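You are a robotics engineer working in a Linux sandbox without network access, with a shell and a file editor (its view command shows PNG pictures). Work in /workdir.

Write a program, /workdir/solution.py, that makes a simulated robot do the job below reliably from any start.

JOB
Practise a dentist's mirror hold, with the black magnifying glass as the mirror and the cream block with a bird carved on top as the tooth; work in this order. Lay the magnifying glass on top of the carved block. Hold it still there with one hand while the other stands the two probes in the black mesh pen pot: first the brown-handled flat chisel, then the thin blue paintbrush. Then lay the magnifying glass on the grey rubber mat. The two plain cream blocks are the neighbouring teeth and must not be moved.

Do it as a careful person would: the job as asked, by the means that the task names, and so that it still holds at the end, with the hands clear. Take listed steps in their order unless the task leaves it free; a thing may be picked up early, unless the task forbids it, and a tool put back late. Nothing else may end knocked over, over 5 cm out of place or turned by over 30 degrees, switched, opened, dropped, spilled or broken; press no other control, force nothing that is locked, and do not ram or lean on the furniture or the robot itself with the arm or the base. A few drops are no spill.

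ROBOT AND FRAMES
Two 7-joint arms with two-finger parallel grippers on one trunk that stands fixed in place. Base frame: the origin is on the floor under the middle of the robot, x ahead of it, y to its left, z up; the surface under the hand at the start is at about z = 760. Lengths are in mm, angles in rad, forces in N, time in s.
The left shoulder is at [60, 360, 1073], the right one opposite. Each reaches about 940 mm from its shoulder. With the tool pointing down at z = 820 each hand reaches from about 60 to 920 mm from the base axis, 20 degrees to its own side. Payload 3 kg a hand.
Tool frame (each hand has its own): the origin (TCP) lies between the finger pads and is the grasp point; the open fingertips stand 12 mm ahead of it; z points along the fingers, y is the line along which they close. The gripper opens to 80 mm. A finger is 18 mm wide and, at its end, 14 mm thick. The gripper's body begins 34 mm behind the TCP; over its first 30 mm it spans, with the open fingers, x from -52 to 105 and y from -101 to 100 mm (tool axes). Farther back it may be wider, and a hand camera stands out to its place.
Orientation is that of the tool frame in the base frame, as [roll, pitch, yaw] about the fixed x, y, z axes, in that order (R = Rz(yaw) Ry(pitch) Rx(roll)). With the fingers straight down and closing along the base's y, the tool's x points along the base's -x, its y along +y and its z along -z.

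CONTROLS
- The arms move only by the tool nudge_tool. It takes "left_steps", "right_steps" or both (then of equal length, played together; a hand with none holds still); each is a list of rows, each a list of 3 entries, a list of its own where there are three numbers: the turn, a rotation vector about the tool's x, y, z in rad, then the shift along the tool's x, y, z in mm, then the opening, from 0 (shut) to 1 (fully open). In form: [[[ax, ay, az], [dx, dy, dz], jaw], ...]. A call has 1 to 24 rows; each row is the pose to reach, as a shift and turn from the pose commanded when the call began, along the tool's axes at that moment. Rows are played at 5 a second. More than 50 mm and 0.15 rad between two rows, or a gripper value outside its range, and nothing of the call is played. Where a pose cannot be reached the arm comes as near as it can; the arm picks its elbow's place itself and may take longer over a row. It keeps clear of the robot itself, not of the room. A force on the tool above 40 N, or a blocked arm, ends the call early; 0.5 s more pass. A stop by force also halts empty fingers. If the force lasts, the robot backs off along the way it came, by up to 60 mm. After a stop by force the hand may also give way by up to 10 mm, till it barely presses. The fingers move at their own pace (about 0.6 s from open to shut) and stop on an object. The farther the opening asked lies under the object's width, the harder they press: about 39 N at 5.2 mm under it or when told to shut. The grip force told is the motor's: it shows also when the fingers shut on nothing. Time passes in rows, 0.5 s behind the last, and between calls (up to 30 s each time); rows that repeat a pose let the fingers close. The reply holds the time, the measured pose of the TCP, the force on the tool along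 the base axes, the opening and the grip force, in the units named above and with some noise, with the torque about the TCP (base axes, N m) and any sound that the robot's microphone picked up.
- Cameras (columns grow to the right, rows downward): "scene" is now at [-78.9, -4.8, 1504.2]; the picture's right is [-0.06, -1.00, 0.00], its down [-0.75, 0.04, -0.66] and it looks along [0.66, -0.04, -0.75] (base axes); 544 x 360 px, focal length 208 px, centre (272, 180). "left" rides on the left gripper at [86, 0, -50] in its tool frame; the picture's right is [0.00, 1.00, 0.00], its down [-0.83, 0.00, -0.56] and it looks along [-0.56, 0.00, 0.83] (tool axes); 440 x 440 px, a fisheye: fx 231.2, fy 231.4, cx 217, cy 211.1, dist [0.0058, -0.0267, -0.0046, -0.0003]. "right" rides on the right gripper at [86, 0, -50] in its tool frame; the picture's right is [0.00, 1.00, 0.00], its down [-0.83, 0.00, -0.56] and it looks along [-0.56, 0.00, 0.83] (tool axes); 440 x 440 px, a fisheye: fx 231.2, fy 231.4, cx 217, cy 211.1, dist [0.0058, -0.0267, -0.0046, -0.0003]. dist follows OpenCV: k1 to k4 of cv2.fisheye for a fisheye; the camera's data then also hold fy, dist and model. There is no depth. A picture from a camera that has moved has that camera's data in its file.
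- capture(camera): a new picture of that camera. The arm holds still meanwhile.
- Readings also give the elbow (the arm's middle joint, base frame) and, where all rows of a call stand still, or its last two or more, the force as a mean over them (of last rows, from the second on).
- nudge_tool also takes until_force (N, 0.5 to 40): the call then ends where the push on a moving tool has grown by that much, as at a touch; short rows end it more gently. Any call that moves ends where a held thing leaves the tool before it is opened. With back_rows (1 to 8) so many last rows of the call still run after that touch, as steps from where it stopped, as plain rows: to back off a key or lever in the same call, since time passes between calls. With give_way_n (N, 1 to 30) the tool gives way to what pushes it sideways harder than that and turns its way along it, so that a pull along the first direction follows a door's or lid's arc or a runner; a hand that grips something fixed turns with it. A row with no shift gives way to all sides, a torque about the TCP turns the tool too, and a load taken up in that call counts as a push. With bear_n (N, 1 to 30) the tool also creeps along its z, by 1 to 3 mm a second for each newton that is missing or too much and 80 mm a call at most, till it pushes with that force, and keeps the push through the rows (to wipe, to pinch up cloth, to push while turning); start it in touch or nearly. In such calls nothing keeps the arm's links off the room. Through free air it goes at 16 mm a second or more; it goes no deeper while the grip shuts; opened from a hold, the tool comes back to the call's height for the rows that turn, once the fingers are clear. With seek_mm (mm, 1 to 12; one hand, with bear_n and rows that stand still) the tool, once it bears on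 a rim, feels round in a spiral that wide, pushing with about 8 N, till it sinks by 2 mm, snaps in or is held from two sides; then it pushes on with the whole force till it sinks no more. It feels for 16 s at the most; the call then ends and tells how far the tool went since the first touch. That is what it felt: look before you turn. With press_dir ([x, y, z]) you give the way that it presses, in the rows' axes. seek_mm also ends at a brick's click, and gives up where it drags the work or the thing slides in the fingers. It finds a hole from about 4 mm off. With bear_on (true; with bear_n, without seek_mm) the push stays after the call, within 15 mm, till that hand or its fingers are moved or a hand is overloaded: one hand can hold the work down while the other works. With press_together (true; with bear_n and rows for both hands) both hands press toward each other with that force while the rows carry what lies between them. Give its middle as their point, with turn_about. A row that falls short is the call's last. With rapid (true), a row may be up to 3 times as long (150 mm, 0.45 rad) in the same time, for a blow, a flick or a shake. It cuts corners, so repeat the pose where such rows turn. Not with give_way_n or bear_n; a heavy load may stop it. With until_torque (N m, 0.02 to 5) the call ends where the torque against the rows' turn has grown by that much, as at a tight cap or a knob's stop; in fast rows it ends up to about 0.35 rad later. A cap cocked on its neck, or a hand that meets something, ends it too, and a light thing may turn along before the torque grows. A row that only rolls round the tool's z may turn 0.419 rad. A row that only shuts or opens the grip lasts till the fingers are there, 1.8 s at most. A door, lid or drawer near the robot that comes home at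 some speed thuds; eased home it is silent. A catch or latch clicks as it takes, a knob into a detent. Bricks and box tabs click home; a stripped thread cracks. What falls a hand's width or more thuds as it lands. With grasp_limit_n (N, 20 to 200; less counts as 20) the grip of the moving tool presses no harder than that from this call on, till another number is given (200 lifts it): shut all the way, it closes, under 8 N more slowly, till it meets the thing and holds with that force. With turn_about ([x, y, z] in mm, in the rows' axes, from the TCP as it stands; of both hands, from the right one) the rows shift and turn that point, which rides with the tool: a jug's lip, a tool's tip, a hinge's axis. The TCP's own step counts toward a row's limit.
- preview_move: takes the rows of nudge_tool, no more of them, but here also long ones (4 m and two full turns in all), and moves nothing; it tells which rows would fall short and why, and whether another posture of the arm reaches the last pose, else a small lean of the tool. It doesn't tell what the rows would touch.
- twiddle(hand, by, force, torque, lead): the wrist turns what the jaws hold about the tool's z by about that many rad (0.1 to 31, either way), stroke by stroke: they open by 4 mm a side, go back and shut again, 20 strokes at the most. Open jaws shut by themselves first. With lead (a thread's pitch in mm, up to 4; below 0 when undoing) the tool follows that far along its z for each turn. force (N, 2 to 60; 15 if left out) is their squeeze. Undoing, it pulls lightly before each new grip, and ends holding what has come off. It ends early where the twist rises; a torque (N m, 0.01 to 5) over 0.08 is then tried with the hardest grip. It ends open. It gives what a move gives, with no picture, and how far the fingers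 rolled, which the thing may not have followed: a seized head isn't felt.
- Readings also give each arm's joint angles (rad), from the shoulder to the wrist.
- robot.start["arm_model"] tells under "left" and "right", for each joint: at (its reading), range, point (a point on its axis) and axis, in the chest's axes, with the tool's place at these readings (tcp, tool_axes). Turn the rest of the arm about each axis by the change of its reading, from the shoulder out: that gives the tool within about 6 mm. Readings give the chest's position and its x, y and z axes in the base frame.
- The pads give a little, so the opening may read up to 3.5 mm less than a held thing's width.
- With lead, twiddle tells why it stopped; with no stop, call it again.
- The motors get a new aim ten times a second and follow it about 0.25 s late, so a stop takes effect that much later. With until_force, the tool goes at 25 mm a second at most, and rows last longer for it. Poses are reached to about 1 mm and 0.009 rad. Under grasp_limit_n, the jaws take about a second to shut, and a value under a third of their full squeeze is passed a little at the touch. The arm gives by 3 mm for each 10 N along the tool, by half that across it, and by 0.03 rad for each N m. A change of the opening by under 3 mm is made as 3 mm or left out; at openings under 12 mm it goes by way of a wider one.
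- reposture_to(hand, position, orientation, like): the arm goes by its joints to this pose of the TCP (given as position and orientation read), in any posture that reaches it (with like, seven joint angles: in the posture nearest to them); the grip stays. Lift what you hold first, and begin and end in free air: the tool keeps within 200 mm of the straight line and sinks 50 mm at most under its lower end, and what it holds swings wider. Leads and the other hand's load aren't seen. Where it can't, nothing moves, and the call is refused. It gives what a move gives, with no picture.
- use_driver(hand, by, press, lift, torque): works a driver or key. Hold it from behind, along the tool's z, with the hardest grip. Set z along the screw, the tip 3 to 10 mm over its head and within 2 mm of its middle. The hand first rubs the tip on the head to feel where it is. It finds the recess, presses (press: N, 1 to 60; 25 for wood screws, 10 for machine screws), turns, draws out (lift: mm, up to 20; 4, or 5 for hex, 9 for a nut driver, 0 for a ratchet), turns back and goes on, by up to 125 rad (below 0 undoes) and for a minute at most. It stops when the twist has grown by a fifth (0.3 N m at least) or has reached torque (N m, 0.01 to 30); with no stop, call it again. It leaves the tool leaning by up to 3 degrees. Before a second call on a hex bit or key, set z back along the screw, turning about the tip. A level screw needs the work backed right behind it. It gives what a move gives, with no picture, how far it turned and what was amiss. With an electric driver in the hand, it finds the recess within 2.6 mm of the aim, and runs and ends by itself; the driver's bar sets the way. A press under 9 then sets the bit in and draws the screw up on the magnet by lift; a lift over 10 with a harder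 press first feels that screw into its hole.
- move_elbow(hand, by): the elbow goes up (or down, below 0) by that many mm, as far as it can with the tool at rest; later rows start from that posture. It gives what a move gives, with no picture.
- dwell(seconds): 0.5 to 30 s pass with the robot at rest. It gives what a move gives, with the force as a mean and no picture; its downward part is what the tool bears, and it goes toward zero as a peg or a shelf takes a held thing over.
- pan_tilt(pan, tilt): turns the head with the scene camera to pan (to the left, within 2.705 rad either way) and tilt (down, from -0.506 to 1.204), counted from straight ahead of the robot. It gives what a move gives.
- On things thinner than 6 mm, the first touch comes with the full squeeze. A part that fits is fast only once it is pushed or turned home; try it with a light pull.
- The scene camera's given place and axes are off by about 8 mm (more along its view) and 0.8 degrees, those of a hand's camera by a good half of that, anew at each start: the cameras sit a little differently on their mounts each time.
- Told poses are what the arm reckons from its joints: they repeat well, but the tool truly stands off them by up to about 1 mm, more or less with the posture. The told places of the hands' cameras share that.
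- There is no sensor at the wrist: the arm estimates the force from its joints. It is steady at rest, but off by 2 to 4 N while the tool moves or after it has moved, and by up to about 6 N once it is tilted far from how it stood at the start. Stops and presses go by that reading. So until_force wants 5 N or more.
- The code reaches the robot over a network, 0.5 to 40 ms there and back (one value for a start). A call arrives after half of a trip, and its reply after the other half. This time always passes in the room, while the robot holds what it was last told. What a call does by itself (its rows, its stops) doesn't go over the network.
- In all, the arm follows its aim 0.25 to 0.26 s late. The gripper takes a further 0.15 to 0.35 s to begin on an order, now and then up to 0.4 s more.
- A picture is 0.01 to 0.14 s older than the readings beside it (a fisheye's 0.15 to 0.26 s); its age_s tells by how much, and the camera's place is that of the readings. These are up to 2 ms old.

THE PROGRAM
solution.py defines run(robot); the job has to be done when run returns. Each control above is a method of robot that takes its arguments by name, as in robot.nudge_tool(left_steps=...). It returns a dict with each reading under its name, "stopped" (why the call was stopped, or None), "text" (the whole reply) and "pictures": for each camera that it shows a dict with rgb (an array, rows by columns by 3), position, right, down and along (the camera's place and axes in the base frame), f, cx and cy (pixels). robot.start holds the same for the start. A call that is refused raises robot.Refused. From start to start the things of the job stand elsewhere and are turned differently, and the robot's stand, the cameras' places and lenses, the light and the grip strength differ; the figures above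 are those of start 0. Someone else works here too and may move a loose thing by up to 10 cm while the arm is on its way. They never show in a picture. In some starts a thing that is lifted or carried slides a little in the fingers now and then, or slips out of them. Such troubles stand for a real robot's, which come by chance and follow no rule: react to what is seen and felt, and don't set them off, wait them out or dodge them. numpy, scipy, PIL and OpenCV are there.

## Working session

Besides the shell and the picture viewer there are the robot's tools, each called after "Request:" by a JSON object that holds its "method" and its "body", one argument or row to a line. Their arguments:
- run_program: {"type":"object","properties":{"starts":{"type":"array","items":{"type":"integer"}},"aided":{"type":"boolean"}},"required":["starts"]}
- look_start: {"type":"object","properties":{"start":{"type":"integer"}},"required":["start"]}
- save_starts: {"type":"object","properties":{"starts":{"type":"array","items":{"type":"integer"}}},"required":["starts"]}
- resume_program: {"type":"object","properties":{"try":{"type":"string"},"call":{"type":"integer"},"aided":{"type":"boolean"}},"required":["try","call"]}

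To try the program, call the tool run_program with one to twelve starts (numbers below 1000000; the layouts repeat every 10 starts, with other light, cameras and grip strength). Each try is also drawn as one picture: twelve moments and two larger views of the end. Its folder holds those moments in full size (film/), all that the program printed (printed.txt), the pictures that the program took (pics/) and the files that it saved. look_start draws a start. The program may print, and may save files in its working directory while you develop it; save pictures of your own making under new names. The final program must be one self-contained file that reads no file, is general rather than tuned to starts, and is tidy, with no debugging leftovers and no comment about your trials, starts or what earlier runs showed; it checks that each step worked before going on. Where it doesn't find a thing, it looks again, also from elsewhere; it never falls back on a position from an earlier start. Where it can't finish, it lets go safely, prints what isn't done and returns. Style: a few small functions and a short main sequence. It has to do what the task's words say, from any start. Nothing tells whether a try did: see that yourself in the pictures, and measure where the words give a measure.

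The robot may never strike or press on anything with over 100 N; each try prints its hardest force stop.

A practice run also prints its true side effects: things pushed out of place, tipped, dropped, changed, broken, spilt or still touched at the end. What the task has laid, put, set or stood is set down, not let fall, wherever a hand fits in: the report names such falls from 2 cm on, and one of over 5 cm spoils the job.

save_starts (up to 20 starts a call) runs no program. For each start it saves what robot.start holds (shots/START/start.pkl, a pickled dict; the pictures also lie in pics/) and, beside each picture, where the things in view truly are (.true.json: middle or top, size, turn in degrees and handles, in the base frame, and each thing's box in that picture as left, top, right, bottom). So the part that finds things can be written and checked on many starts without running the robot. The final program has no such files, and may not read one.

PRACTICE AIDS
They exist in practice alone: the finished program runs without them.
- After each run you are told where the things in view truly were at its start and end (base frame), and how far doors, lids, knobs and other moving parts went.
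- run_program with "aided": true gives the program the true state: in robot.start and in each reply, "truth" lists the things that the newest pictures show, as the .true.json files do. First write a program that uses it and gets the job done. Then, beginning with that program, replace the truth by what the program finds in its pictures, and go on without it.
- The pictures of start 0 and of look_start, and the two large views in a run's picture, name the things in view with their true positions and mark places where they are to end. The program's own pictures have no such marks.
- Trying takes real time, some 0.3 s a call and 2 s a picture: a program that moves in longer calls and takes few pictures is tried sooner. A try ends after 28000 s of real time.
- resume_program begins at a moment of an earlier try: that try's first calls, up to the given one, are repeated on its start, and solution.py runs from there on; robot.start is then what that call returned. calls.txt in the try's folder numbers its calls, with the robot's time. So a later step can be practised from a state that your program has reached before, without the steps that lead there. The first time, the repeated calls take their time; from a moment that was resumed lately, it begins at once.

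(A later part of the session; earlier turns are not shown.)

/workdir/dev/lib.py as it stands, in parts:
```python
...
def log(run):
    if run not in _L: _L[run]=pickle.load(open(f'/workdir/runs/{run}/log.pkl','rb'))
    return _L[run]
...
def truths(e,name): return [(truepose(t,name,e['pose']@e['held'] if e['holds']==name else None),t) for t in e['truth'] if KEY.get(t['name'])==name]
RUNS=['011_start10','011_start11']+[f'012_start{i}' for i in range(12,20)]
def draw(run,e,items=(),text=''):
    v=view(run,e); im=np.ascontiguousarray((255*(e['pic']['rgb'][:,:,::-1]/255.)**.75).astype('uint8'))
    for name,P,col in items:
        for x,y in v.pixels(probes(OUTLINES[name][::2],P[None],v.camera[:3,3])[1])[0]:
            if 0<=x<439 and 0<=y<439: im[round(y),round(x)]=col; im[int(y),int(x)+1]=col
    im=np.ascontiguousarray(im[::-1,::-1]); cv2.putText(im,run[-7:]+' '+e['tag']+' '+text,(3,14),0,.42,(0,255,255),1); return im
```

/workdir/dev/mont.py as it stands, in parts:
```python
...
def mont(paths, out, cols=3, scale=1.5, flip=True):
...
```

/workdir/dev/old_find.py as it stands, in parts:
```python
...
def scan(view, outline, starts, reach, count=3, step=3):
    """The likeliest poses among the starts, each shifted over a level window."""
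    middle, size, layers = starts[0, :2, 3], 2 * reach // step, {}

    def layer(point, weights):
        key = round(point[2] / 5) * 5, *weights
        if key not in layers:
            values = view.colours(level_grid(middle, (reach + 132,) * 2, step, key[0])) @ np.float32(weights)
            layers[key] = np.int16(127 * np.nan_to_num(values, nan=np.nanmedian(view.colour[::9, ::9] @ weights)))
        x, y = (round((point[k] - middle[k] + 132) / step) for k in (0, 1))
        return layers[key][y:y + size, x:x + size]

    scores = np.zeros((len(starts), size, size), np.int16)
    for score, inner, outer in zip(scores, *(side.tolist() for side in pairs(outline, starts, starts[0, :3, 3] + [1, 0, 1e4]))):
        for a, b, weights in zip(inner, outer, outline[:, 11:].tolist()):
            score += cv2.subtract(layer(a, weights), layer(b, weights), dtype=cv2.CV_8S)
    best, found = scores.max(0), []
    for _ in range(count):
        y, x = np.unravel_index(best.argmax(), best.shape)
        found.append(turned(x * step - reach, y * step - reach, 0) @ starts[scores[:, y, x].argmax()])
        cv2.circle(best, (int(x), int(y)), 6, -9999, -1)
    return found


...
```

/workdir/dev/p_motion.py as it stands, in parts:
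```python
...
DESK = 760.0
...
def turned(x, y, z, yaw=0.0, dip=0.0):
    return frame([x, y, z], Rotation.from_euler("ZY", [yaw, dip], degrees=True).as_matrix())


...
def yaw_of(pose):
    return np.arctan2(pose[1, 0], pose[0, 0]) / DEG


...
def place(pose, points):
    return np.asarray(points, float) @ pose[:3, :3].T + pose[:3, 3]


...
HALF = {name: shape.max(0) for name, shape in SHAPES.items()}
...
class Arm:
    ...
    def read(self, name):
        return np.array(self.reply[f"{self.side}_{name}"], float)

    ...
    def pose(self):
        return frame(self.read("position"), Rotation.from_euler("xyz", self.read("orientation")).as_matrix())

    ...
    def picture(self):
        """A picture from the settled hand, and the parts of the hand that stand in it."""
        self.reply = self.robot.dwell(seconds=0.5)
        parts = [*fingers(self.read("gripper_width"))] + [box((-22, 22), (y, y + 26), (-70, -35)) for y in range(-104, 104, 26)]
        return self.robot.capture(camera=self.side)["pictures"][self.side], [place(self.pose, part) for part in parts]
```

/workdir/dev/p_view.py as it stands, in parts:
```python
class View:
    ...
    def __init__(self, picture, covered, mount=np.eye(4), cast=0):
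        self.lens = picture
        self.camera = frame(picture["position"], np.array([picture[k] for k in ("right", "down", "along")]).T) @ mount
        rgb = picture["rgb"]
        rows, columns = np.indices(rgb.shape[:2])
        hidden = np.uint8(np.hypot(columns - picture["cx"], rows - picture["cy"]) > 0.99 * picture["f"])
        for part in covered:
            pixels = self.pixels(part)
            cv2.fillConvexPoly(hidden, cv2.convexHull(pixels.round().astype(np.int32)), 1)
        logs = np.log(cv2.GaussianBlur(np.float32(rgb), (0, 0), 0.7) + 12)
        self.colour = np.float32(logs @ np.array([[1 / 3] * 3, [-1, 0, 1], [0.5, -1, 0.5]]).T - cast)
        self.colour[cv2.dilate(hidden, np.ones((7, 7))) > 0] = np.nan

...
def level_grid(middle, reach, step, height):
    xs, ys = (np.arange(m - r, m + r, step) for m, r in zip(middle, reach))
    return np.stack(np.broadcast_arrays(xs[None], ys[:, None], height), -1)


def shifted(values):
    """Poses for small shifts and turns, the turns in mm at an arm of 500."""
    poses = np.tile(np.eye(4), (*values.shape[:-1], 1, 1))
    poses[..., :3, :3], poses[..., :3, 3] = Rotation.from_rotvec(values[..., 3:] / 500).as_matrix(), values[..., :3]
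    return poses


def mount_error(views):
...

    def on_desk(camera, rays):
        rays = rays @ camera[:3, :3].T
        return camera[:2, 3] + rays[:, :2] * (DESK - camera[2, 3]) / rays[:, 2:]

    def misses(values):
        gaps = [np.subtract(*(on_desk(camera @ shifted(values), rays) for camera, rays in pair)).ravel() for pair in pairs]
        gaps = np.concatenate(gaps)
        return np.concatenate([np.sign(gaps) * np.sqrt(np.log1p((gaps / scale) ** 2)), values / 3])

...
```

```bash
cd /workdir && cat > dev/p_find.py <<'E'


# Finding things

# A paint is a colour, told against that of the desk, and how much a step in each of its three parts counts.
PAINTS = {"black": (-0.2, 0.5, -0.01, 6, 8, 40), "mesh": (-0.22, 0.6, 0, 4, 5, 16), "grey": (-0.15, 0.8, -0.02, 5, 5.5, 20),
          "brown": (0.2, 0.15, 0.05, 5, 5, 44), "blade": (-0.6, 0.3, 0.02, 2, 5, 8), "steel": (1.3, 0.3, 0, 4.5, 1.5, 4),
          "blue": (-0.2, 1.3, 0, 2.4, 4, 22), "hair": (0.15, -0.45, -0.05, 3.5, 8, 11), "cream": (1, 0.1, 0.05, 3, 3, 7)}


def edge(point, tangent, paint, radius=0.0, depth=99.0):
    """A narrow and a wide pair of probes across the edge that lies `radius` beside the point."""
    return [[*point, *tangent, radius, depth, gap, *PAINTS[paint]] for gap in (1.5, 4)]


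def rod(xs, radii, paint, count):
    """Both flanks of a round part that lies along x."""
    return [row for x in np.linspace(xs[0], xs[-1], count) for side in (1, -1) for radius in [np.interp(x, xs, radii)]
            for row in edge((x, 0, 0), (side, 0, 0), paint, radius, radius)]


def end(x, side, paint):
    """Where a part ends toward +x (side 1) or -x (side -1)."""
    return 2 * edge((x, 0, 0), (0, -side, 0), paint)


def hoop(x, z, radius, paint, count, wall=0.0):
    """The edge of a level disc, or both edges of a ring with so thick a wall."""
    return [row for a in np.arange(count) * 2 * np.pi / count for side in ((1, -1) if wall else (1,))
            for row in edge((x + radius * np.cos(a), radius * np.sin(a), z), (side * np.sin(a), -side * np.cos(a), 0),
                            paint, wall / 2, wall / 2 or 99)]


def square(half, z, paint):
    return [row for c, s in ((1, 0), (0, 1), (-1, 0), (0, -1)) for k in (-0.85, -0.3, 0.3, 0.85)
            for row in edge((half * (c - k * s), half * (s + k * c), z), (s, -c, 0), paint)]


OUTLINES = {name: np.array(rows, float) for name, rows in {
    "glass": rod((-85, -65, -45, -15, 8), (10, 11.3, 10.3, 7.5, 8.3), "black", 9) + end(-95, -1, "black")
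             + hoop(53.5, 0, 38.5, "black", 10, 6),
    "chisel": rod((-68, -50, 20, 28), (10, 11, 11, 9.5), "brown", 7) + end(-75, -1, "brown") + end(33, 1, "brown")
              + rod((48, 62), (6, 6), "blade", 2) + end(66, 1, "blade") + rod((70, 70), (6, 6), "steel", 1) + end(75, 1, "steel"),
    "brush": rod((-107, -50, 20, 50), (1.9, 3.6, 4.8, 4.2), "blue", 9) + end(-112, -1, "blue") + end(54, 1, "blue")
             + rod((60, 80), (3.5, 2.8), "steel", 2) + rod((92, 102), (3.2, 2.6), "hair", 2) + end(86, -1, "hair"),
    "pot": hoop(0, -46, 36, "mesh", 16) + hoop(0, 46, 39, "mesh", 12, 4),
    "mat": square(75, 1, "grey"),
    "tooth": square(45, 30, "cream") + square(45, -27, "cream")}.items()}
TURNS = {"glass": range(0, 360, 5), "chisel": range(0, 360, 5), "brush": range(0, 360, 3),
         "pot": [0], "mat": range(-45, 45, 5), "tooth": range(-45, 45, 5)}
LEVEL, TILTED, GRIPPED = (4, 4, 0, 0, 0, 20), (5, 5, 8, 0, 70, 25), (5, 0.7, 2, 0, 70, 4)


def probes(outline, poses, eye):
    """Where the outline's inner and outer probes lie for each pose, as seen from the eye."""
    turn = poses[:, :3, :3].transpose(0, 2, 1)
    points = outline[:, 0:3] @ turn + poses[:, None, :3, 3]
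    across = np.cross(outline[:, 3:6] @ turn, points - eye)
    across /= np.linalg.norm(across, axis=2, keepdims=True)
    radius, depth = outline[:, 6:7], outline[:, 7:8]
    gap = outline[:, 8:9] * np.linalg.norm(points - eye, axis=2, keepdims=True) / 230
    return points + across * (radius - np.minimum(gap, depth)), points + across * (radius + gap)


def unlike(one, two, weights):
    return np.sqrt((((one - two) * weights) ** 2).sum(-1))


def match(views, name, poses):
    """How well the views show a thing at each pose, from -1 to 1: sharp edges with its own paint inside."""
    outline = OUTLINES[name]
    paint, weights = outline[:, 9:12], outline[:, 12:]
    total, seen = 0, 0.25 * len(outline)
    for view in views:
        inner, outer = (view.colours(side) for side in probes(outline, poses, view.camera[:3, 3]))
        votes = np.tanh(1 + unlike(outer, paint, weights) - 2 * unlike(inner, paint, weights) + 1.3 * unlike(inner, outer, weights))
        say = min(1, (380 / np.linalg.norm(poses[0, :3, 3] - view.camera[:3, 3])) ** 4)
        total, seen = total + say * np.nansum(votes, 1), seen + say * np.isfinite(votes).sum(1)
    return total / seen


def scan(view, name, starts, reach, count=4, step=3, rim=141):
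    """The likeliest poses among the starts, each shifted over a level window."""
    outline, middle, size, layers = OUTLINES[name], starts[0, :2, 3], 2 * reach // step, {}

    def layer(point, paint):
        key = round(point[2] / 5) * 5, *paint
        if key not in layers:
            colours = view.colours(level_grid(middle, (reach + rim,) * 2, step, key[0]))
            layers[key] = np.int16(127 * unlike(np.nan_to_num(colours), paint[:3], paint[3:]))
        x, y = np.clip(np.round((point[:2] - middle + rim) / step), 0, 2 * rim // step).astype(int)
        return layers[key][y:y + size, x:x + size]

    scores = np.zeros((len(starts), size, size), np.int16)
    for score, inner, outer in zip(scores, *probes(outline, starts, starts[0, :3, 3] + [1, 0, 400])):
        for a, b, paint in zip(inner, outer, outline[:, 9:].tolist()):
            score += cv2.subtract(layer(b, paint), layer(a, paint), dtype=cv2.CV_8S)
    best, found = scores.max(0), []
    for _ in range(count):
        y, x = np.unravel_index(best.argmax(), best.shape)
        found.append(turned(x * step - reach, y * step - reach, 0) @ starts[scores[:, y, x].argmax()])
        cv2.circle(best, (int(x), int(y)), 6, -9999, -1)
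    return found


def refine(views, name, pose, spread=LEVEL, pivot=0.0, stay=0.002):
    """The best match near a pose, and its pose; `spread` is along and about the thing's own axes."""
    random = np.random.default_rng(0)
    steps = np.vstack([np.zeros(6), random.normal(size=(140, 6))])
    for _ in range(7):
        poses = pose @ turned(pivot, 0, 0) @ shifted(steps * spread) @ turned(-pivot, 0, 0)
        scores = match(views, name, poses) - stay * steps ** 2 @ np.sign(spread)
        best = steps[np.argsort(-scores)[:10]]
        steps = np.vstack([best, best[:3].mean(0) + random.normal(size=(50, 10)) @ (best - best.mean(0)) / 2.5])
    return Sighting(scores.max(), poses[scores.argmax()])


def spun(name, pose):
    """The pose, turned about the upright through its middle in all ways that look different."""
    return np.array([turned(*pose[:3, 3], yaw) @ turned(*-pose[:3, 3]) @ pose for yaw in TURNS[name]])


def on_desk(views, name):
    """Sightings of a thing lying on the desk, the best first."""
    poses = [pose for view in views for pose in scan(view, name, spun(name, turned(*view.spot, DESK + HALF[name][2])), 240)]
    poses = sorted(poses, key=lambda pose: -match(views, name, pose[None])[0])
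    return sorted((refine(views, name, pose) for pose in poses[:16]), key=lambda seen: -seen.score)


def carving(views, pose):
    """How rough the top of a block looks."""
    top = place(pose, level_grid((0, 0), (32, 32), 1.5, 31))
    greys = [view.colours(top)[..., 0] for view in views]
    return np.nanmax([0] + [np.std(grey - cv2.GaussianBlur(grey, (0, 0), 4)) for grey in greys])
E
python - <<'E'
s=open('/workdir/dev/p_find.py').read()
s=s.replace('LEVEL, TILTED','Sighting = namedtuple("Sighting", "score pose")\nLEVEL, TILTED')
open('/workdir/dev/p_find.py','w').write(s)
s=open('/workdir/dev/p_view.py').read()
s=s.replace('''        rgb = picture["rgb"]
''','''        self.spot = self.camera[:2, 3] + 150 * self.camera[:2, 2]
        rgb = picture["rgb"]
''').replace("def on_desk(camera","def hits(camera").replace("on_desk(camera @","hits(camera @")
open('/workdir/dev/p_view.py','w').write(s)
E
cat > dev/ev2.py <<'E'
exec(open('/workdir/dev/lib.py').read())
def err(name,P,Ts):
    out=[(999,0)]
    for T in Ts:
        a=yaw_of(P)-yaw_of(T); per=dict(pot=1e-6,mat=90,tooth=90).get(name,360)
        out.append((np.linalg.norm((P-T)[:2,3]),abs((a+per/2)%per-per/2)))
    return min(out)
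def alltruth(L,name):
    D={}
    for e in L:
        for T,t in truths(e,name): D[tuple((np.array(t['centre'])/30).round())]=T
    return list(D.values())
if __name__=='__main__':
  for r in RUNS[int(sys.argv[1])::2]:
    L=log(r)[:8]; V=[view(r,e) for e in L]; out=[]; t0=time.time()
    for n in('glass','chisel','brush','pot','mat','tooth'):
        Ts=alltruth(L,n)+(alltruth(L,'block') if n=='tooth' else [])
        S=on_desk(V,n); bad=max([s.score for s in S if err(n,s.pose,Ts)[0]>25]+[-1])
        if n!='tooth': out.append('%s %.2f/%.2f e%.1f,%.1f'%(n,S[0].score,bad,*err(n,S[0].pose,Ts)))
        else:
            K=[]
            for s in S:
                if all(np.linalg.norm((s.pose-k.pose)[:2,3])>80 for k in K): K.append(s)
            out.append('blocks bad %.2f '%bad+' '.join('%.2f e%.0f c%.3f%s'%(s.score,err(n,s.pose,Ts)[0],carving(V,s.pose),'*'*int(err(n,s.pose,alltruth(L,'tooth'))[0]<20)) for s in K[:3]))
    print(r[-2:],'%.0fs'%(time.time()-t0),' | '.join(out),flush=True)
E
export OMP_NUM_THREADS=1; python dev/ev2.py 0 > /tmp/t1 2>&1 & python dev/ev2.py 1 > /tmp/t2 2>&1; wait; cat /tmp/t1 /tmp/t2
```

```text
10 14s glass 0.78/0.33 e1.6,1.0 | chisel 0.76/0.50 e0.7,0.0 | brush 0.75/0.36 e0.9,0.7 | pot 0.57/0.57 e0.6,0.0 | mat 0.90/-0.01 e1.2,0.8 | blocks bad 0.29 0.74 e1 c0.080* 0.73 e2 c0.007 0.19 e330 c0.140
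12 14s glass 0.68/0.31 e2.0,1.6 | chisel 0.59/0.39 e0.8,1.3 | brush 0.68/0.21 e0.7,0.0 | pot 0.76/-0.02 e1.6,0.0 | mat 0.90/-0.04 e0.3,0.4 | blocks bad 0.27 0.75 e2 c0.064* -0.15 e491 c0.072 -0.23 e386 c0.105
14 14s glass 0.84/0.13 e3.3,0.4 | chisel 0.61/0.53 e1.7,0.7 | brush 0.68/0.20 e1.6,0.3 | pot 0.64/-0.04 e0.7,0.0 | mat 0.89/0.06 e1.2,1.2 | blocks bad 0.35 0.73 e2 c0.008 0.69 e0 c0.043*
16 14s glass 0.79/0.37 e3.2,1.3 | chisel 0.73/0.53 e0.7,0.4 | brush 0.81/0.30 e1.8,0.1 | pot 0.75/0.50 e1.0,0.0 | mat 0.91/-0.07 e1.2,0.1 | blocks bad 0.22 0.66 e3 c0.006 0.65 e2 c0.068* 0.22 e343 c0.086
18 14s glass 0.79/0.31 e1.5,0.5 | chisel 0.34/0.34 e483.3,70.2 | brush 0.71/0.18 e1.1,0.1 | pot 0.78/0.02 e2.9,0.0 | mat 0.90/0.11 e0.6,0.2 | blocks bad -0.18 0.59 e3 c0.054* -0.18 e489 c0.075 -0.22 e384 c0.094
11 14s glass 0.73/0.34 e3.6,1.3 | chisel 0.59/0.30 e1.4,0.1 | brush 0.65/0.20 e1.8,0.5 | pot 0.62/-0.06 e0.9,0.0 | mat 0.90/0.04 e2.5,0.5 | blocks bad 0.13 0.74 e1 c0.065* 0.64 e4 c0.006 0.13 e326 c0.116
13 14s glass 0.65/0.14 e1.2,0.8 | chisel 0.61/0.61 e486.3,66.0 | brush 0.76/0.27 e1.1,0.0 | pot 0.68/0.13 e1.6,0.0 | mat 0.89/0.03 e0.8,1.0 | blocks bad -0.07 0.66 e1 c0.006 0.66 e3 c0.057* 0.56 e5 c0.007
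15 14s glass 0.80/0.27 e0.9,0.5 | chisel 0.58/0.52 e0.4,1.1 | brush 0.65/0.13 e2.0,0.3 | pot 0.76/-0.04 e1.3,0.0 | mat 0.90/-0.25 e0.6,0.1 | blocks bad 0.25 0.70 e3 c0.067* 0.69 e3 c0.010 0.67 e2 c0.006
17 14s glass 0.72/0.35 e2.5,0.7 | chisel 0.64/0.52 e1.7,0.2 | brush 0.65/0.19 e1.4,0.9 | pot 0.71/0.03 e0.0,0.0 | mat 0.89/0.03 e1.8,0.9 | blocks bad 0.25 0.76 e3 c0.069* 0.72 e2 c0.004 0.07 e350 c0.145
19 14s glass 0.75/0.34 e1.7,0.2 | chisel 0.68/0.40 e1.2,0.2 | brush 0.68/0.25 e0.5,0.3 | pot 0.75/-0.01 e1.5,0.0 | mat 0.89/0.08 e3.0,0.0 | blocks bad 0.10 0.69 e3 c0.052* -0.01 e337 c0.126 -0.10 e391 c0.111
```

```bash
cd /workdir && cat > /tmp/a.py <<'E'
exec(open('/workdir/dev/ev2.py').read().split("if __name__")[0])
ims=[]
for r,n in (('011_start10','pot'),('012_start16','pot'),('012_start13','chisel'),('012_start18','chisel')):
    L=log(r)[:8]; V=[view(r,e) for e in L]; Ts=alltruth(L,n); S=on_desk(V,n)
    b=[s for s in S if err(n,s.pose,Ts)[0]>25][0]; print(r,n,b.score,b.pose[:3,3].round(),'true',Ts[0][:3,3],refine(V,n,Ts[0]).score,[round(float(match([v],n,Ts[0][None])[0]),2) for v in V],[round(float(match([v],n,b.pose[None])[0]),2) for v in V])
    for P,col in ((b.pose,(0,0,255)),(Ts[0],(0,255,0))):
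        k=np.argmax([np.isfinite(v.colours(probes(OUTLINES[n],P[None],v.camera[:3,3])[0])).mean()/np.linalg.norm(v.camera[:3,3]-P[:3,3]) for v in V])
        ims.append(draw(r,L[k],[(n,P,col)],str(k)))
mont(ims,'v/a.png',4,1,flip=False)
for r in RUNS:
    L=log(r); print(r,[ (T[:2,3].tolist()) for T in alltruth(L,'block')], alltruth(L,'tooth')[0][:2,3], alltruth(L[:8],'chisel')[0][:2,3], alltruth(L,'mat')[0][:2,3])
E
python /tmp/a.py 2>&1 | grep -v Warn
```

```text
011_start10 pot 0.5659115853652451 [722. 356. 809.] true [419. 201. 809.] 0.5670974158961101 [0.49, 0.59, 0.34, 0.54, -0.06, -0.0, 0.03, -0.01] [0.32, 0.0, 0.52, 0.46, 0.0, 0.0, 0.0, 0.02]
012_start16 pot 0.49524828024286405 [728. 347. 809.] true [359. 316. 809.] 0.7499133187159955 [0.65, 0.65, 0.6, 0.6, 0.0, 0.0, 0.0, 0.0] [0.24, 0.0, 0.42, 0.45, 0.0, 0.0, 0.0, 0.01]
012_start13 chisel 0.6061061562261572 [633. 507. 770.] true [609.  21. 771.] 0.5704443105769237 [0.45, 0.32, 0.36, 0.23, 0.32, 0.27, 0.27, 0.24] [0.22, 0.51, 0.37, 0.55, 0.0, 0.0, 0.0, 0.0]
012_start18 chisel 0.3369252823793837 [638. 603. 770.] true [609. 121. 771.] 0.6055187125152569 [0.5, 0.46, 0.43, 0.4, 0.19, 0.09, 0.31, 0.05] [0.0, 0.21, 0.21, 0.3, 0.0, 0.0, 0.0, 0.0]
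011_start10 [[680.0, 50.0], [592.0, -141.0]] [433. -74.] [509.  71.] [ 530. -285.]
011_start11 [[730.0, 50.0], [698.0, -139.0]] [ 516. -146.] [559.  71.] [ 565. -314.]
012_start12 [[780.0, 100.0], [696.0, -92.0]] [568. -98.] [609. 121.] [ 538. -284.]
012_start13 [[694.0, 155.0], [740.0, -202.0]] [570. -86.] [609.  21.] [ 630. -335.]
012_start14 [[644.0, 204.0], [745.0, -141.0]] [568. -80.] [609.  71.] [ 617. -302.]
012_start15 [[683.0, 190.0], [730.0, -125.0]] [531. -91.] [609.  71.] [ 630. -285.]
012_start16 [[680.0, 50.0], [639.0, -133.0]] [465. -59.] [509.  71.] [ 530. -285.]
012_start17 [[730.0, 50.0], [693.0, -122.0]] [ 526. -181.] [559.  71.] [ 585. -321.]
012_start18 [[780.0, 100.0], [761.0, -111.0]] [640. -77.] [609. 121.] [ 623. -277.]
012_start19 [[730.0, 50.0], [710.0, -100.0]] [ 586. -150.] [559.  71.] [ 554. -300.]
```

View /workdir/v/a.png

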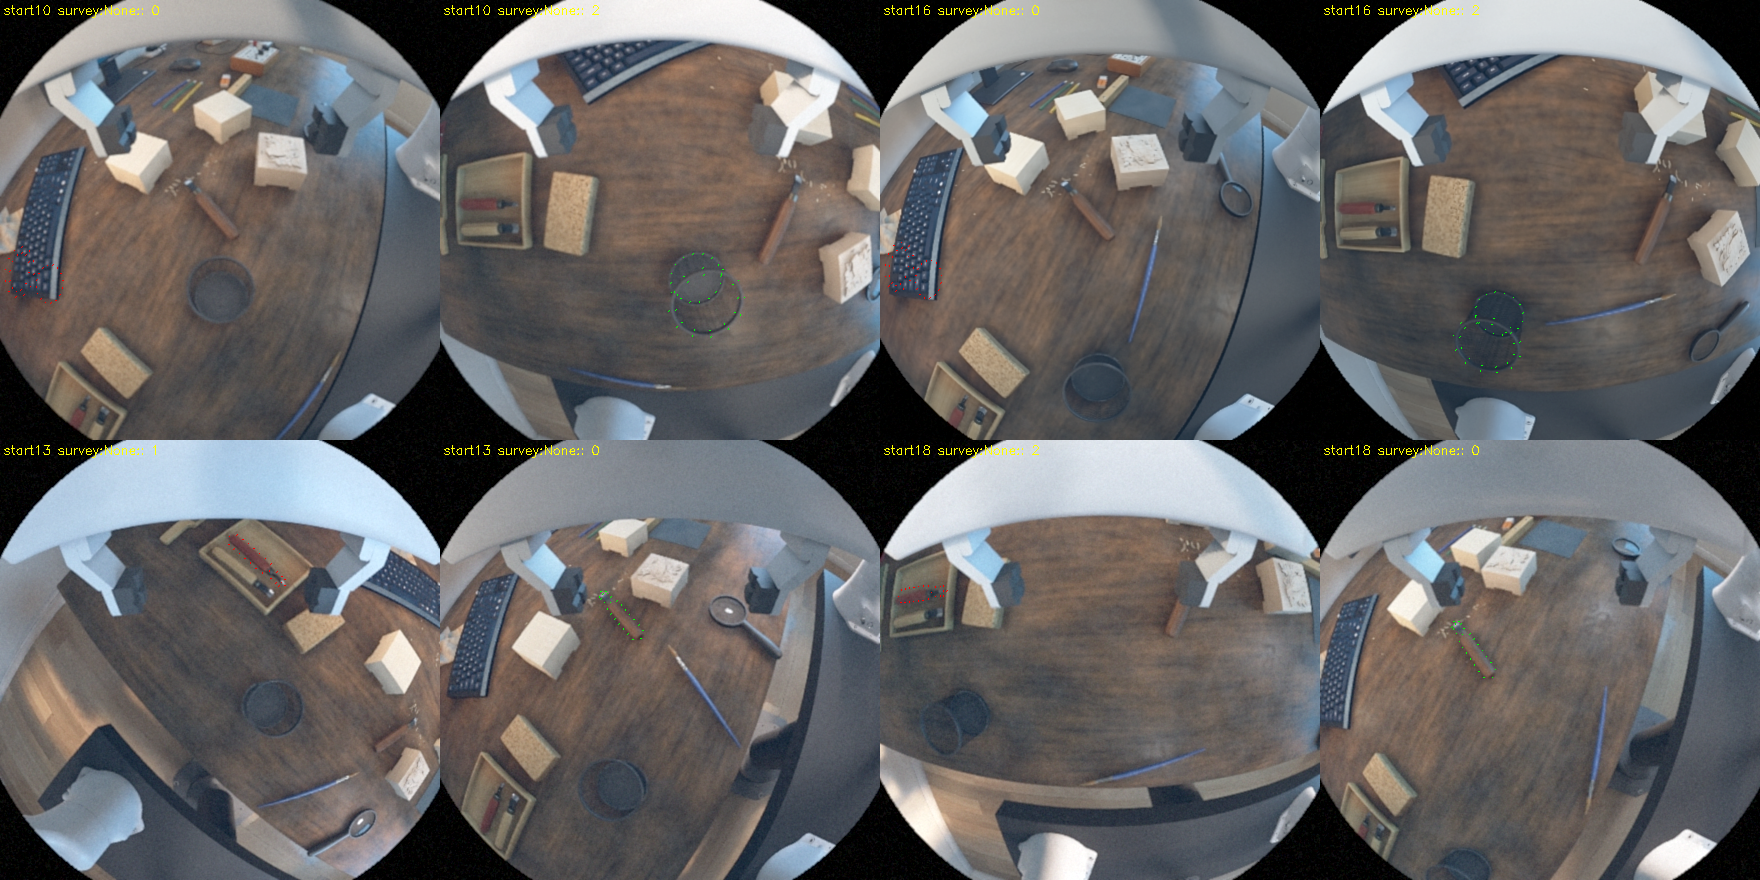

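```bash
cd /workdir && python - <<'E'
s=open('dev/p_find.py').read()
s=s.replace("np.int16(127 * unlike(np.nan_to_num(colours), paint[:3], paint[3:]))","np.int16(127 * np.minimum(unlike(np.nan_to_num(colours), paint[:3], paint[3:]), SC))").replace("count=4, step","count=5, step").replace("Sighting = named","SC = 4.5\nSighting = named")
open('dev/p_find.py','w').write(s)
E
cat > dev/tune.py <<'E'
exec(open('/workdir/dev/ev2.py').read().split("if __name__")[0])
from scipy.optimize import minimize
import warnings; warnings.simplefilter('ignore')
def trs(e,name): return truths(e,name)+(truths(e,'block') if name=='tooth' else [])
def gather(name):
    C=[]; O=OUTLINES[name]; SV=[]
    for r in RUNS:
        Ts0=alltruth(log(r)[:8],name)+(alltruth(log(r),'block') if name=='tooth' else [])
        for i,e in enumerate(log(r)):
            tr=trs(e,name); eye=e['pic']['position']; v=None
            if e['tag'].startswith('survey'): v=view(r,e); SV.append((v,Ts0))
            for T,t in tr:
                d=eye-T[:3,3]; steep=d[2]/np.linalg.norm(d); dist=np.linalg.norm(d)
                if e['holds']==name: kind='hand' if not re.match('put.*pot:(60|10|-6)',e['tag']) else None
                elif name in('chisel','brush') and abs(T[2,0])>.5: kind='pot' if e['tag'].startswith('seek') else None
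                elif name=='glass' and T[2,3]>800: kind='tooth' if steep>.45 else None
                elif name=='glass' and t['foot_top_z'][0]>761.5: kind='mat' if steep>.45 else None
                elif name=='tooth' and t['name'][0]=='c' and any(x[0][2,3]>800 for x in truths(e,'glass')) and e['holds']!='glass': kind=None
                else: kind='desk' if steep>.55 and abs(T[2,0])<.05 else None
                if not kind or dist>520: continue
                v=v or view(r,e,e['holds']!=name)
                if np.isfinite(v.colours(probes(O,T[None],eye)[0])[...,0]).mean()<(.4 if kind=='hand' else .65): continue
                C.append(dict(r=r,i=i,kind=kind,T=T,Ts=[x[0] for x in tr],dist=dist,steep=steep,v=v))
    return C,SV
def cols(v,O,P):
    a,b=probes(O,P,v.camera[:3,3]); return np.stack([v.colours(a),v.colours(b)],2)
def total(X,Q,cap):
    i,o=X[...,0,:],X[...,1,:]; p,w=Q[:,:3],Q[:,3:6]
    c=np.tanh(1+np.minimum(unlike(o,p,w)+1.3*unlike(i,o,w),cap)-2*unlike(i,p,w)); return np.nansum(c,-1)/(np.isfinite(c).sum(-1)+.25*c.shape[-1])
def tune(name,cap,rounds,C,SV,N,O0):
    global match
    O=OUTLINES[name]=O0.copy(); keys=[k for k in PAINTS if (np.abs(O[:,9:15]-PAINTS[k][:6]).max(1)<1e-9).any()]
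    idx=np.array([[k for k,q in enumerate(keys) if np.abs(row[9:15]-PAINTS[q][:6]).max()<1e-9][0] for row in O])
    unit=np.array([.3,.3,.05,2,3,10]); x0=np.array([PAINTS[k] for k in keys])/unit; x=x0.copy()
    rng=np.random.default_rng(0); w=np.array([1. if c['kind']=='desk' else .6 for c in C])
    def m(views,name,poses): return total(cols(views[0],O,poses),(x*unit)[idx].astype('f4'),cap)
    match=m; Miss=[[] for c in C]
    for rd in range(rounds+1):
        O[:,9:15]=(x*unit)[idx]; bad=[]; Pos=[]; sv=[]
        for v,Ts in SV:
            if rd<rounds and rng.random()<.5: continue
            F=[refine([v],name,p) for p in scan(v,name,spun(name,turned(*v.spot,DESK+HALF[name][2])),240,3)]
            F=[f for f in F if err(name,f.pose,Ts)[0]>25 and f.pose[0,3]>200]; N+=[cols(v,O,f.pose[None])[0] for f in F]; sv.append(max([f.score for f in F]+[0]))
        for c,ms in zip(C,Miss):
            Pos.append(cols(c['v'],O,refine([c['v']],name,c['T'],(1,1,1,0,8 if c['kind'] in('hand','pot') else 0,4),0,.01)[1][None])[0])
            st=rng.normal(size=(200,6))*[5,5,0,0,0,30*(name!='pot')]; st=st[np.linalg.norm(st*[1,1,0,0,0,.13],axis=1)>5.5]; P=c['T']@shifted(st)
            ms+=list(cols(c['v'],O,P[np.argsort(-m([c['v']],name,P))[:2]]))
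            if c['kind']!='desk' or rd<rounds and rng.random()<.6: continue
            T=c['T']; cand=[refine([c['v']],name,p) for p in scan(c['v'],name,spun(name,turned(T[0,3]+31,T[1,3]-17,DESK+HALF[name][2])),150,4)]
            F=[(s,p) for s,p in cand if max(err(name,p,c['Ts']))>15]
            G=[(s,*err(name,p,c['Ts'])) for s,p in cand if max(err(name,p,c['Ts']))<=15]
            N+=[cols(c['v'],O,p[None])[0] for s,p in F]
            bad.append((max([s for s,p in F]+[0]),*max(G+[(-1,np.nan,np.nan)])))
        b=np.array(bad); Pos=np.array(Pos); M=np.array(Miss)
        if rd==rounds: break
        Neg=np.array(N); Neg=Neg[np.argsort(-total(Neg,(x*unit)[idx],cap)+rng.normal(size=len(Neg))*.1)[:300]]
        def loss(y):
            Q=(y.reshape(x.shape)*unit)[idx].astype('f4'); sp=total(Pos,Q,cap); sn=total(Neg,Q,cap); sm=total(M,Q,cap).max(1)
            return (w*(np.logaddexp(0,(.42-sp)/.07)+.7*np.logaddexp(0,(sm-sp+.05)/.05))).sum()/w.sum()+np.logaddexp(0,(sn-.34)/.07).mean()*1.5+.003*((y-x0.ravel())**2).sum()
        R=minimize(loss,x.ravel(),method='L-BFGS-B',options=dict(maxiter=20,eps=2e-3)); x=R.x.reshape(x.shape)
    sp=total(Pos,(x*unit)[idx],cap); K=np.array([c['kind'] for c in C])
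    print(name,cap,'loss %.2f'%R.fun,'n',len(b),'true',np.percentile(b[:,1],[5,25,50]).round(2),'false',np.percentile(b[:,0],[50,90,100]).round(2),'survey false',np.percentile(sv,[90,100]).round(2),'wrong',(b[:,0]>b[:,1]).sum(),'nf',(b[:,1]==-1).sum(),'err',np.nanpercentile(b[:,2],[50,95]).round(1),np.nanpercentile(b[:,3],[50,95]).round(1),{k:np.percentile(sp[K==k],[10,50]).round(2).tolist() for k in set(K.tolist())-{'desk'}},flush=True)
    print('    ',*[(k,np.round(q,2).tolist()) for k,q in zip(keys,x*unit)],flush=True)
if __name__=='__main__':
    for name in sys.argv[2:]:
        C,SV=gather(name); N=[]; O0=OUTLINES[name].copy()
        for cap in sys.argv[1].split(','): tune(name,float(cap),2,C,SV,N,O0)
E
export OMP_NUM_THREADS=1; timeout 560 python dev/tune.py 6,4.5,8 chisel > /tmp/t1 2>&1 & timeout 560 python dev/tune.py 6,4.5,8 pot glass > /tmp/t2 2>&1; wait; cat /tmp/t1 /tmp/t2
```

```text
chisel 6.0 loss 1.36 n 89 true [0.24 0.5  0.59] false [0.23 0.4  0.52] survey false [0.35 0.51] wrong 4 nf 3 err [1.6 6.6] [0.8 5.9] {'pot': [0.3, 0.37], 'hand': [0.25, 0.46]}
     ('brown', [0.16, 0.16, 0.06, 4.09, 3.95, 36.32]) ('blade', [-0.72, 0.34, 0.05, 1.83, 5.98, 21.14]) ('steel', [1.61, 0.34, 0.0, 2.63, 1.73, 4.03])
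chisel 4.5 loss 1.80 n 89 true [0.28 0.45 0.55] false [0.2  0.35 0.5 ] survey false [0.44 0.54] wrong 6 nf 4 err [1.8 5.3] [0.9 5.3] {'pot': [0.23, 0.34], 'hand': [0.2, 0.4]}
     ('brown', [0.15, 0.25, 0.07, 3.46, 3.06, 27.46]) ('blade', [-0.71, 0.33, 0.04, 1.52, 4.57, 19.81]) ('steel', [1.64, 0.4, 0.01, 2.01, 2.58, 6.81])
chisel 8.0 loss 1.91 n 89 true [0.32 0.44 0.54] false [0.17 0.4  0.51] survey false [0.28 0.36] wrong 5 nf 2 err [1.5 4.8] [0.9 4.9] {'pot': [0.27, 0.35], 'hand': [0.17, 0.37]}
     ('brown', [0.32, 0.04, 0.06, 4.3, 6.45, 42.32]) ('blade', [-0.88, 0.33, 0.05, 1.88, 5.66, 16.86]) ('steel', [1.73, 0.33, 0.0, 3.05, 2.17, 3.83])
pot 6.0 loss 0.79 n 94 true [-1.    0.48  0.53] false [0.13 0.31 0.48] survey false [0.35 0.57] wrong 6 nf 6 err [1.7 3.5] [0. 0.] {}
     ('mesh', [-0.23, 0.55, 0.01, 3.93, 4.85, 10.56])
pot 4.5 loss 1.10 n 94 true [0.27 0.43 0.51] false [0.07 0.24 0.46] survey false [0.29 0.57] wrong 3 nf 3 err [1.7 4. ] [0. 0.] {}
     ('mesh', [-0.23, 0.6, 0.02, 4.48, 4.43, 10.5])
pot 8.0 loss 1.34 n 94 true [-1.    0.42  0.49] false [0.02 0.22 0.45] survey false [0.26 0.58] wrong 6 nf 6 err [1.6 3.5] [0. 0.] {}
     ('mesh', [-0.23, 0.58, 0.01, 5.31, 5.66, 16.43])
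glass 6.0 loss 1.04 n 73 true [0.47 0.58 0.67] false [0.17 0.32 0.5 ] survey false [0.41 0.53] wrong 0 nf 0 err [2.1 4.9] [0.7 2.5] {'hand': [0.32, 0.43], 'tooth': [0.4, 0.56], 'mat': [0.37, 0.55]}
     ('black', [-0.16, 0.47, -0.01, 5.26, 8.31, 38.41])
glass 4.5 loss 1.52 n 73 true [0.39 0.51 0.63] false [0.13 0.31 0.47] survey false [0.34 0.47] wrong 0 nf 0 err [2.2 5.6] [0.7 2.7] {'hand': [0.28, 0.37], 'tooth': [0.34, 0.48], 'mat': [0.35, 0.53]}
     ('black', [-0.15, 0.47, 0.01, 4.92, 7.23, 22.33])
glass 8.0 loss 1.55 n 73 true [0.4  0.5  0.58] false [0.11 0.29 0.45] survey false [0.36 0.45] wrong 0 nf 0 err [2.3 4.8] [0.9 2.9] {'hand': [0.27, 0.38], 'tooth': [0.4, 0.53], 'mat': [0.2, 0.4]}
     ('black', [-0.17, 0.61, -0.01, 6.77, 6.25, 53.62])
```

```bash
cd /workdir && python - <<'E'
import re
s=open('dev/p_find.py').read()
a=s.index('PAINTS = {'); b=s.index('def edge')
s=s[:a]+'''PAINTS = {"black": (-0.17, 0.5, -0.01, 5.5, 7.5, 40), "mesh": (-0.23, 0.56, 0.01, 4.5, 5, 13),
          "brown": (0.25, 0.08, 0.06, 4.2, 5.5, 40), "blade": (-0.8, 0.33, 0.05, 1.9, 5.5, 18),
          "steel": (1.4, 0.3, 0, 3, 1.7, 4), "blue": (0, 1.1, 0.02, 2.4, 3.8, 20), "hair": (0.15, -0.4, -0.05, 3.5, 7, 11),
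          "grey": (-0.05, 0.6, -0.02, 5, 5.5, 20), "cream": (1, 0.1, 0.03, 3, 3, 7)}


'''+s[b:]
s=s.replace('''        votes = np.tanh(1 + unlike(outer, paint, weights) - 2 * unlike(inner, paint, weights) + 1.3 * unlike(inner, outer, weights))
''','''        contrast = np.minimum(unlike(outer, paint, weights) + 1.3 * unlike(inner, outer, weights), 7)
        votes = np.tanh(1 + contrast - 2 * unlike(inner, paint, weights))
''').replace("SC = 4.5\n","").replace(", SC))",", 4.5))")
s=s.replace('''    return Sighting(scores.max(), poses[scores.argmax()])''','''    pose = poses[scores.argmax()]
    beside = match(views, name, np.array([pose @ turned(x, y, 0) for x, y in product((-18, 18), repeat=2)]))
    return Sighting(scores.max() - max(beside.mean(), 0), pose)''')
open('dev/p_find.py','w').write(s)
E
export OMP_NUM_THREADS=1; python dev/ev2.py 0 > /tmp/t1 2>&1 & python dev/ev2.py 1 > /tmp/t2 2>&1; wait; cat /tmp/t1 /tmp/t2 | cut -c1-260
```

```text
10 12s glass 0.79/0.40 e1.6,0.9 | chisel 0.73/0.39 e1.2,0.1 | brush 0.81/0.49 e0.8,0.7 | pot 0.61/0.28 e0.8,0.0 | mat 0.90/0.27 e1.1,1.3 | blocks bad 0.31 0.76 e1 c0.080* 0.75 e2 c0.007 0.19 e331 c0.140
12 12s glass 0.70/0.29 e2.4,1.5 | chisel 0.55/0.09 e0.8,0.4 | brush 0.80/0.34 e0.5,0.0 | pot 0.72/0.18 e1.6,0.0 | mat 0.91/0.15 e0.6,1.8 | blocks bad 0.34 0.76 e1 c0.064* -0.14 e491 c0.073 -0.17 e383 c0.100
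14 12s glass 0.84/0.23 e3.3,0.3 | chisel 0.57/0.27 e0.4,0.9 | brush 0.80/0.33 e1.4,0.2 | pot 0.67/0.08 e0.7,0.0 | mat 0.90/0.29 e1.5,2.0 | blocks bad 0.38 0.75 e2 c0.008 0.71 e1 c0.043*
16 12s glass 0.79/0.40 e3.1,1.1 | chisel 0.71/0.38 e0.9,0.1 | brush 0.87/0.39 e1.9,0.1 | pot 0.53/0.26 e1.2,0.0 | mat 0.91/0.16 e1.4,0.0 | blocks bad 0.22 0.68 e3 c0.006 0.67 e2 c0.068* 0.22 e335 c0.138
18 12s glass 0.78/0.28 e1.8,0.0 | chisel 0.26/0.26 e311.7,107.3 | brush 0.82/0.30 e0.1,0.3 | pot 0.61/0.06 e2.9,0.0 | mat 0.90/0.27 e1.3,0.1 | blocks bad -0.11 0.62 e0 c0.053* -0.18 e489 c0.073 -0.21 e384 c0.094
11 12s glass 0.73/0.37 e3.6,1.6 | chisel 0.53/0.21 e1.1,0.4 | brush 0.78/0.31 e1.5,0.3 | pot 0.65/-0.03 e1.1,0.0 | mat 0.91/0.26 e2.4,1.0 | blocks bad 0.23 0.76 e1 c0.065* 0.64 e4 c0.006
13 12s glass 0.61/0.37 e1.4,0.4 | chisel 0.53/0.17 e1.6,0.4 | brush 0.85/0.39 e1.0,0.0 | pot 0.72/0.15 e1.7,0.0 | mat 0.89/0.39 e1.2,1.3 | blocks bad 0.12 0.68 e3 c0.057* 0.67 e1 c0.006 0.67 e1 c0.006
15 12s glass 0.80/0.23 e0.8,0.4 | chisel 0.54/0.09 e1.8,0.9 | brush 0.78/0.28 e0.6,0.3 | pot 0.70/-0.02 e1.3,0.0 | mat 0.91/0.15 e0.5,0.8 | blocks bad 0.28 0.72 e3 c0.067* 0.71 e3 c0.010 0.68 e2 c0.007
17 12s glass 0.72/0.40 e2.3,0.6 | chisel 0.58/0.27 e1.6,0.2 | brush 0.79/0.32 e0.8,0.5 | pot 0.69/0.01 e0.1,0.0 | mat 0.89/0.21 e2.1,1.4 | blocks bad 0.27 0.77 e3 c0.069* 0.73 e2 c0.004
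19 12s glass 0.76/0.36 e1.8,0.5 | chisel 0.61/0.10 e0.6,1.0 | brush 0.78/0.38 e0.2,0.4 | pot 0.55/0.01 e2.1,0.0 | mat 0.90/0.31 e2.9,0.1 | blocks bad 0.12 0.70 e3 c0.052*
```

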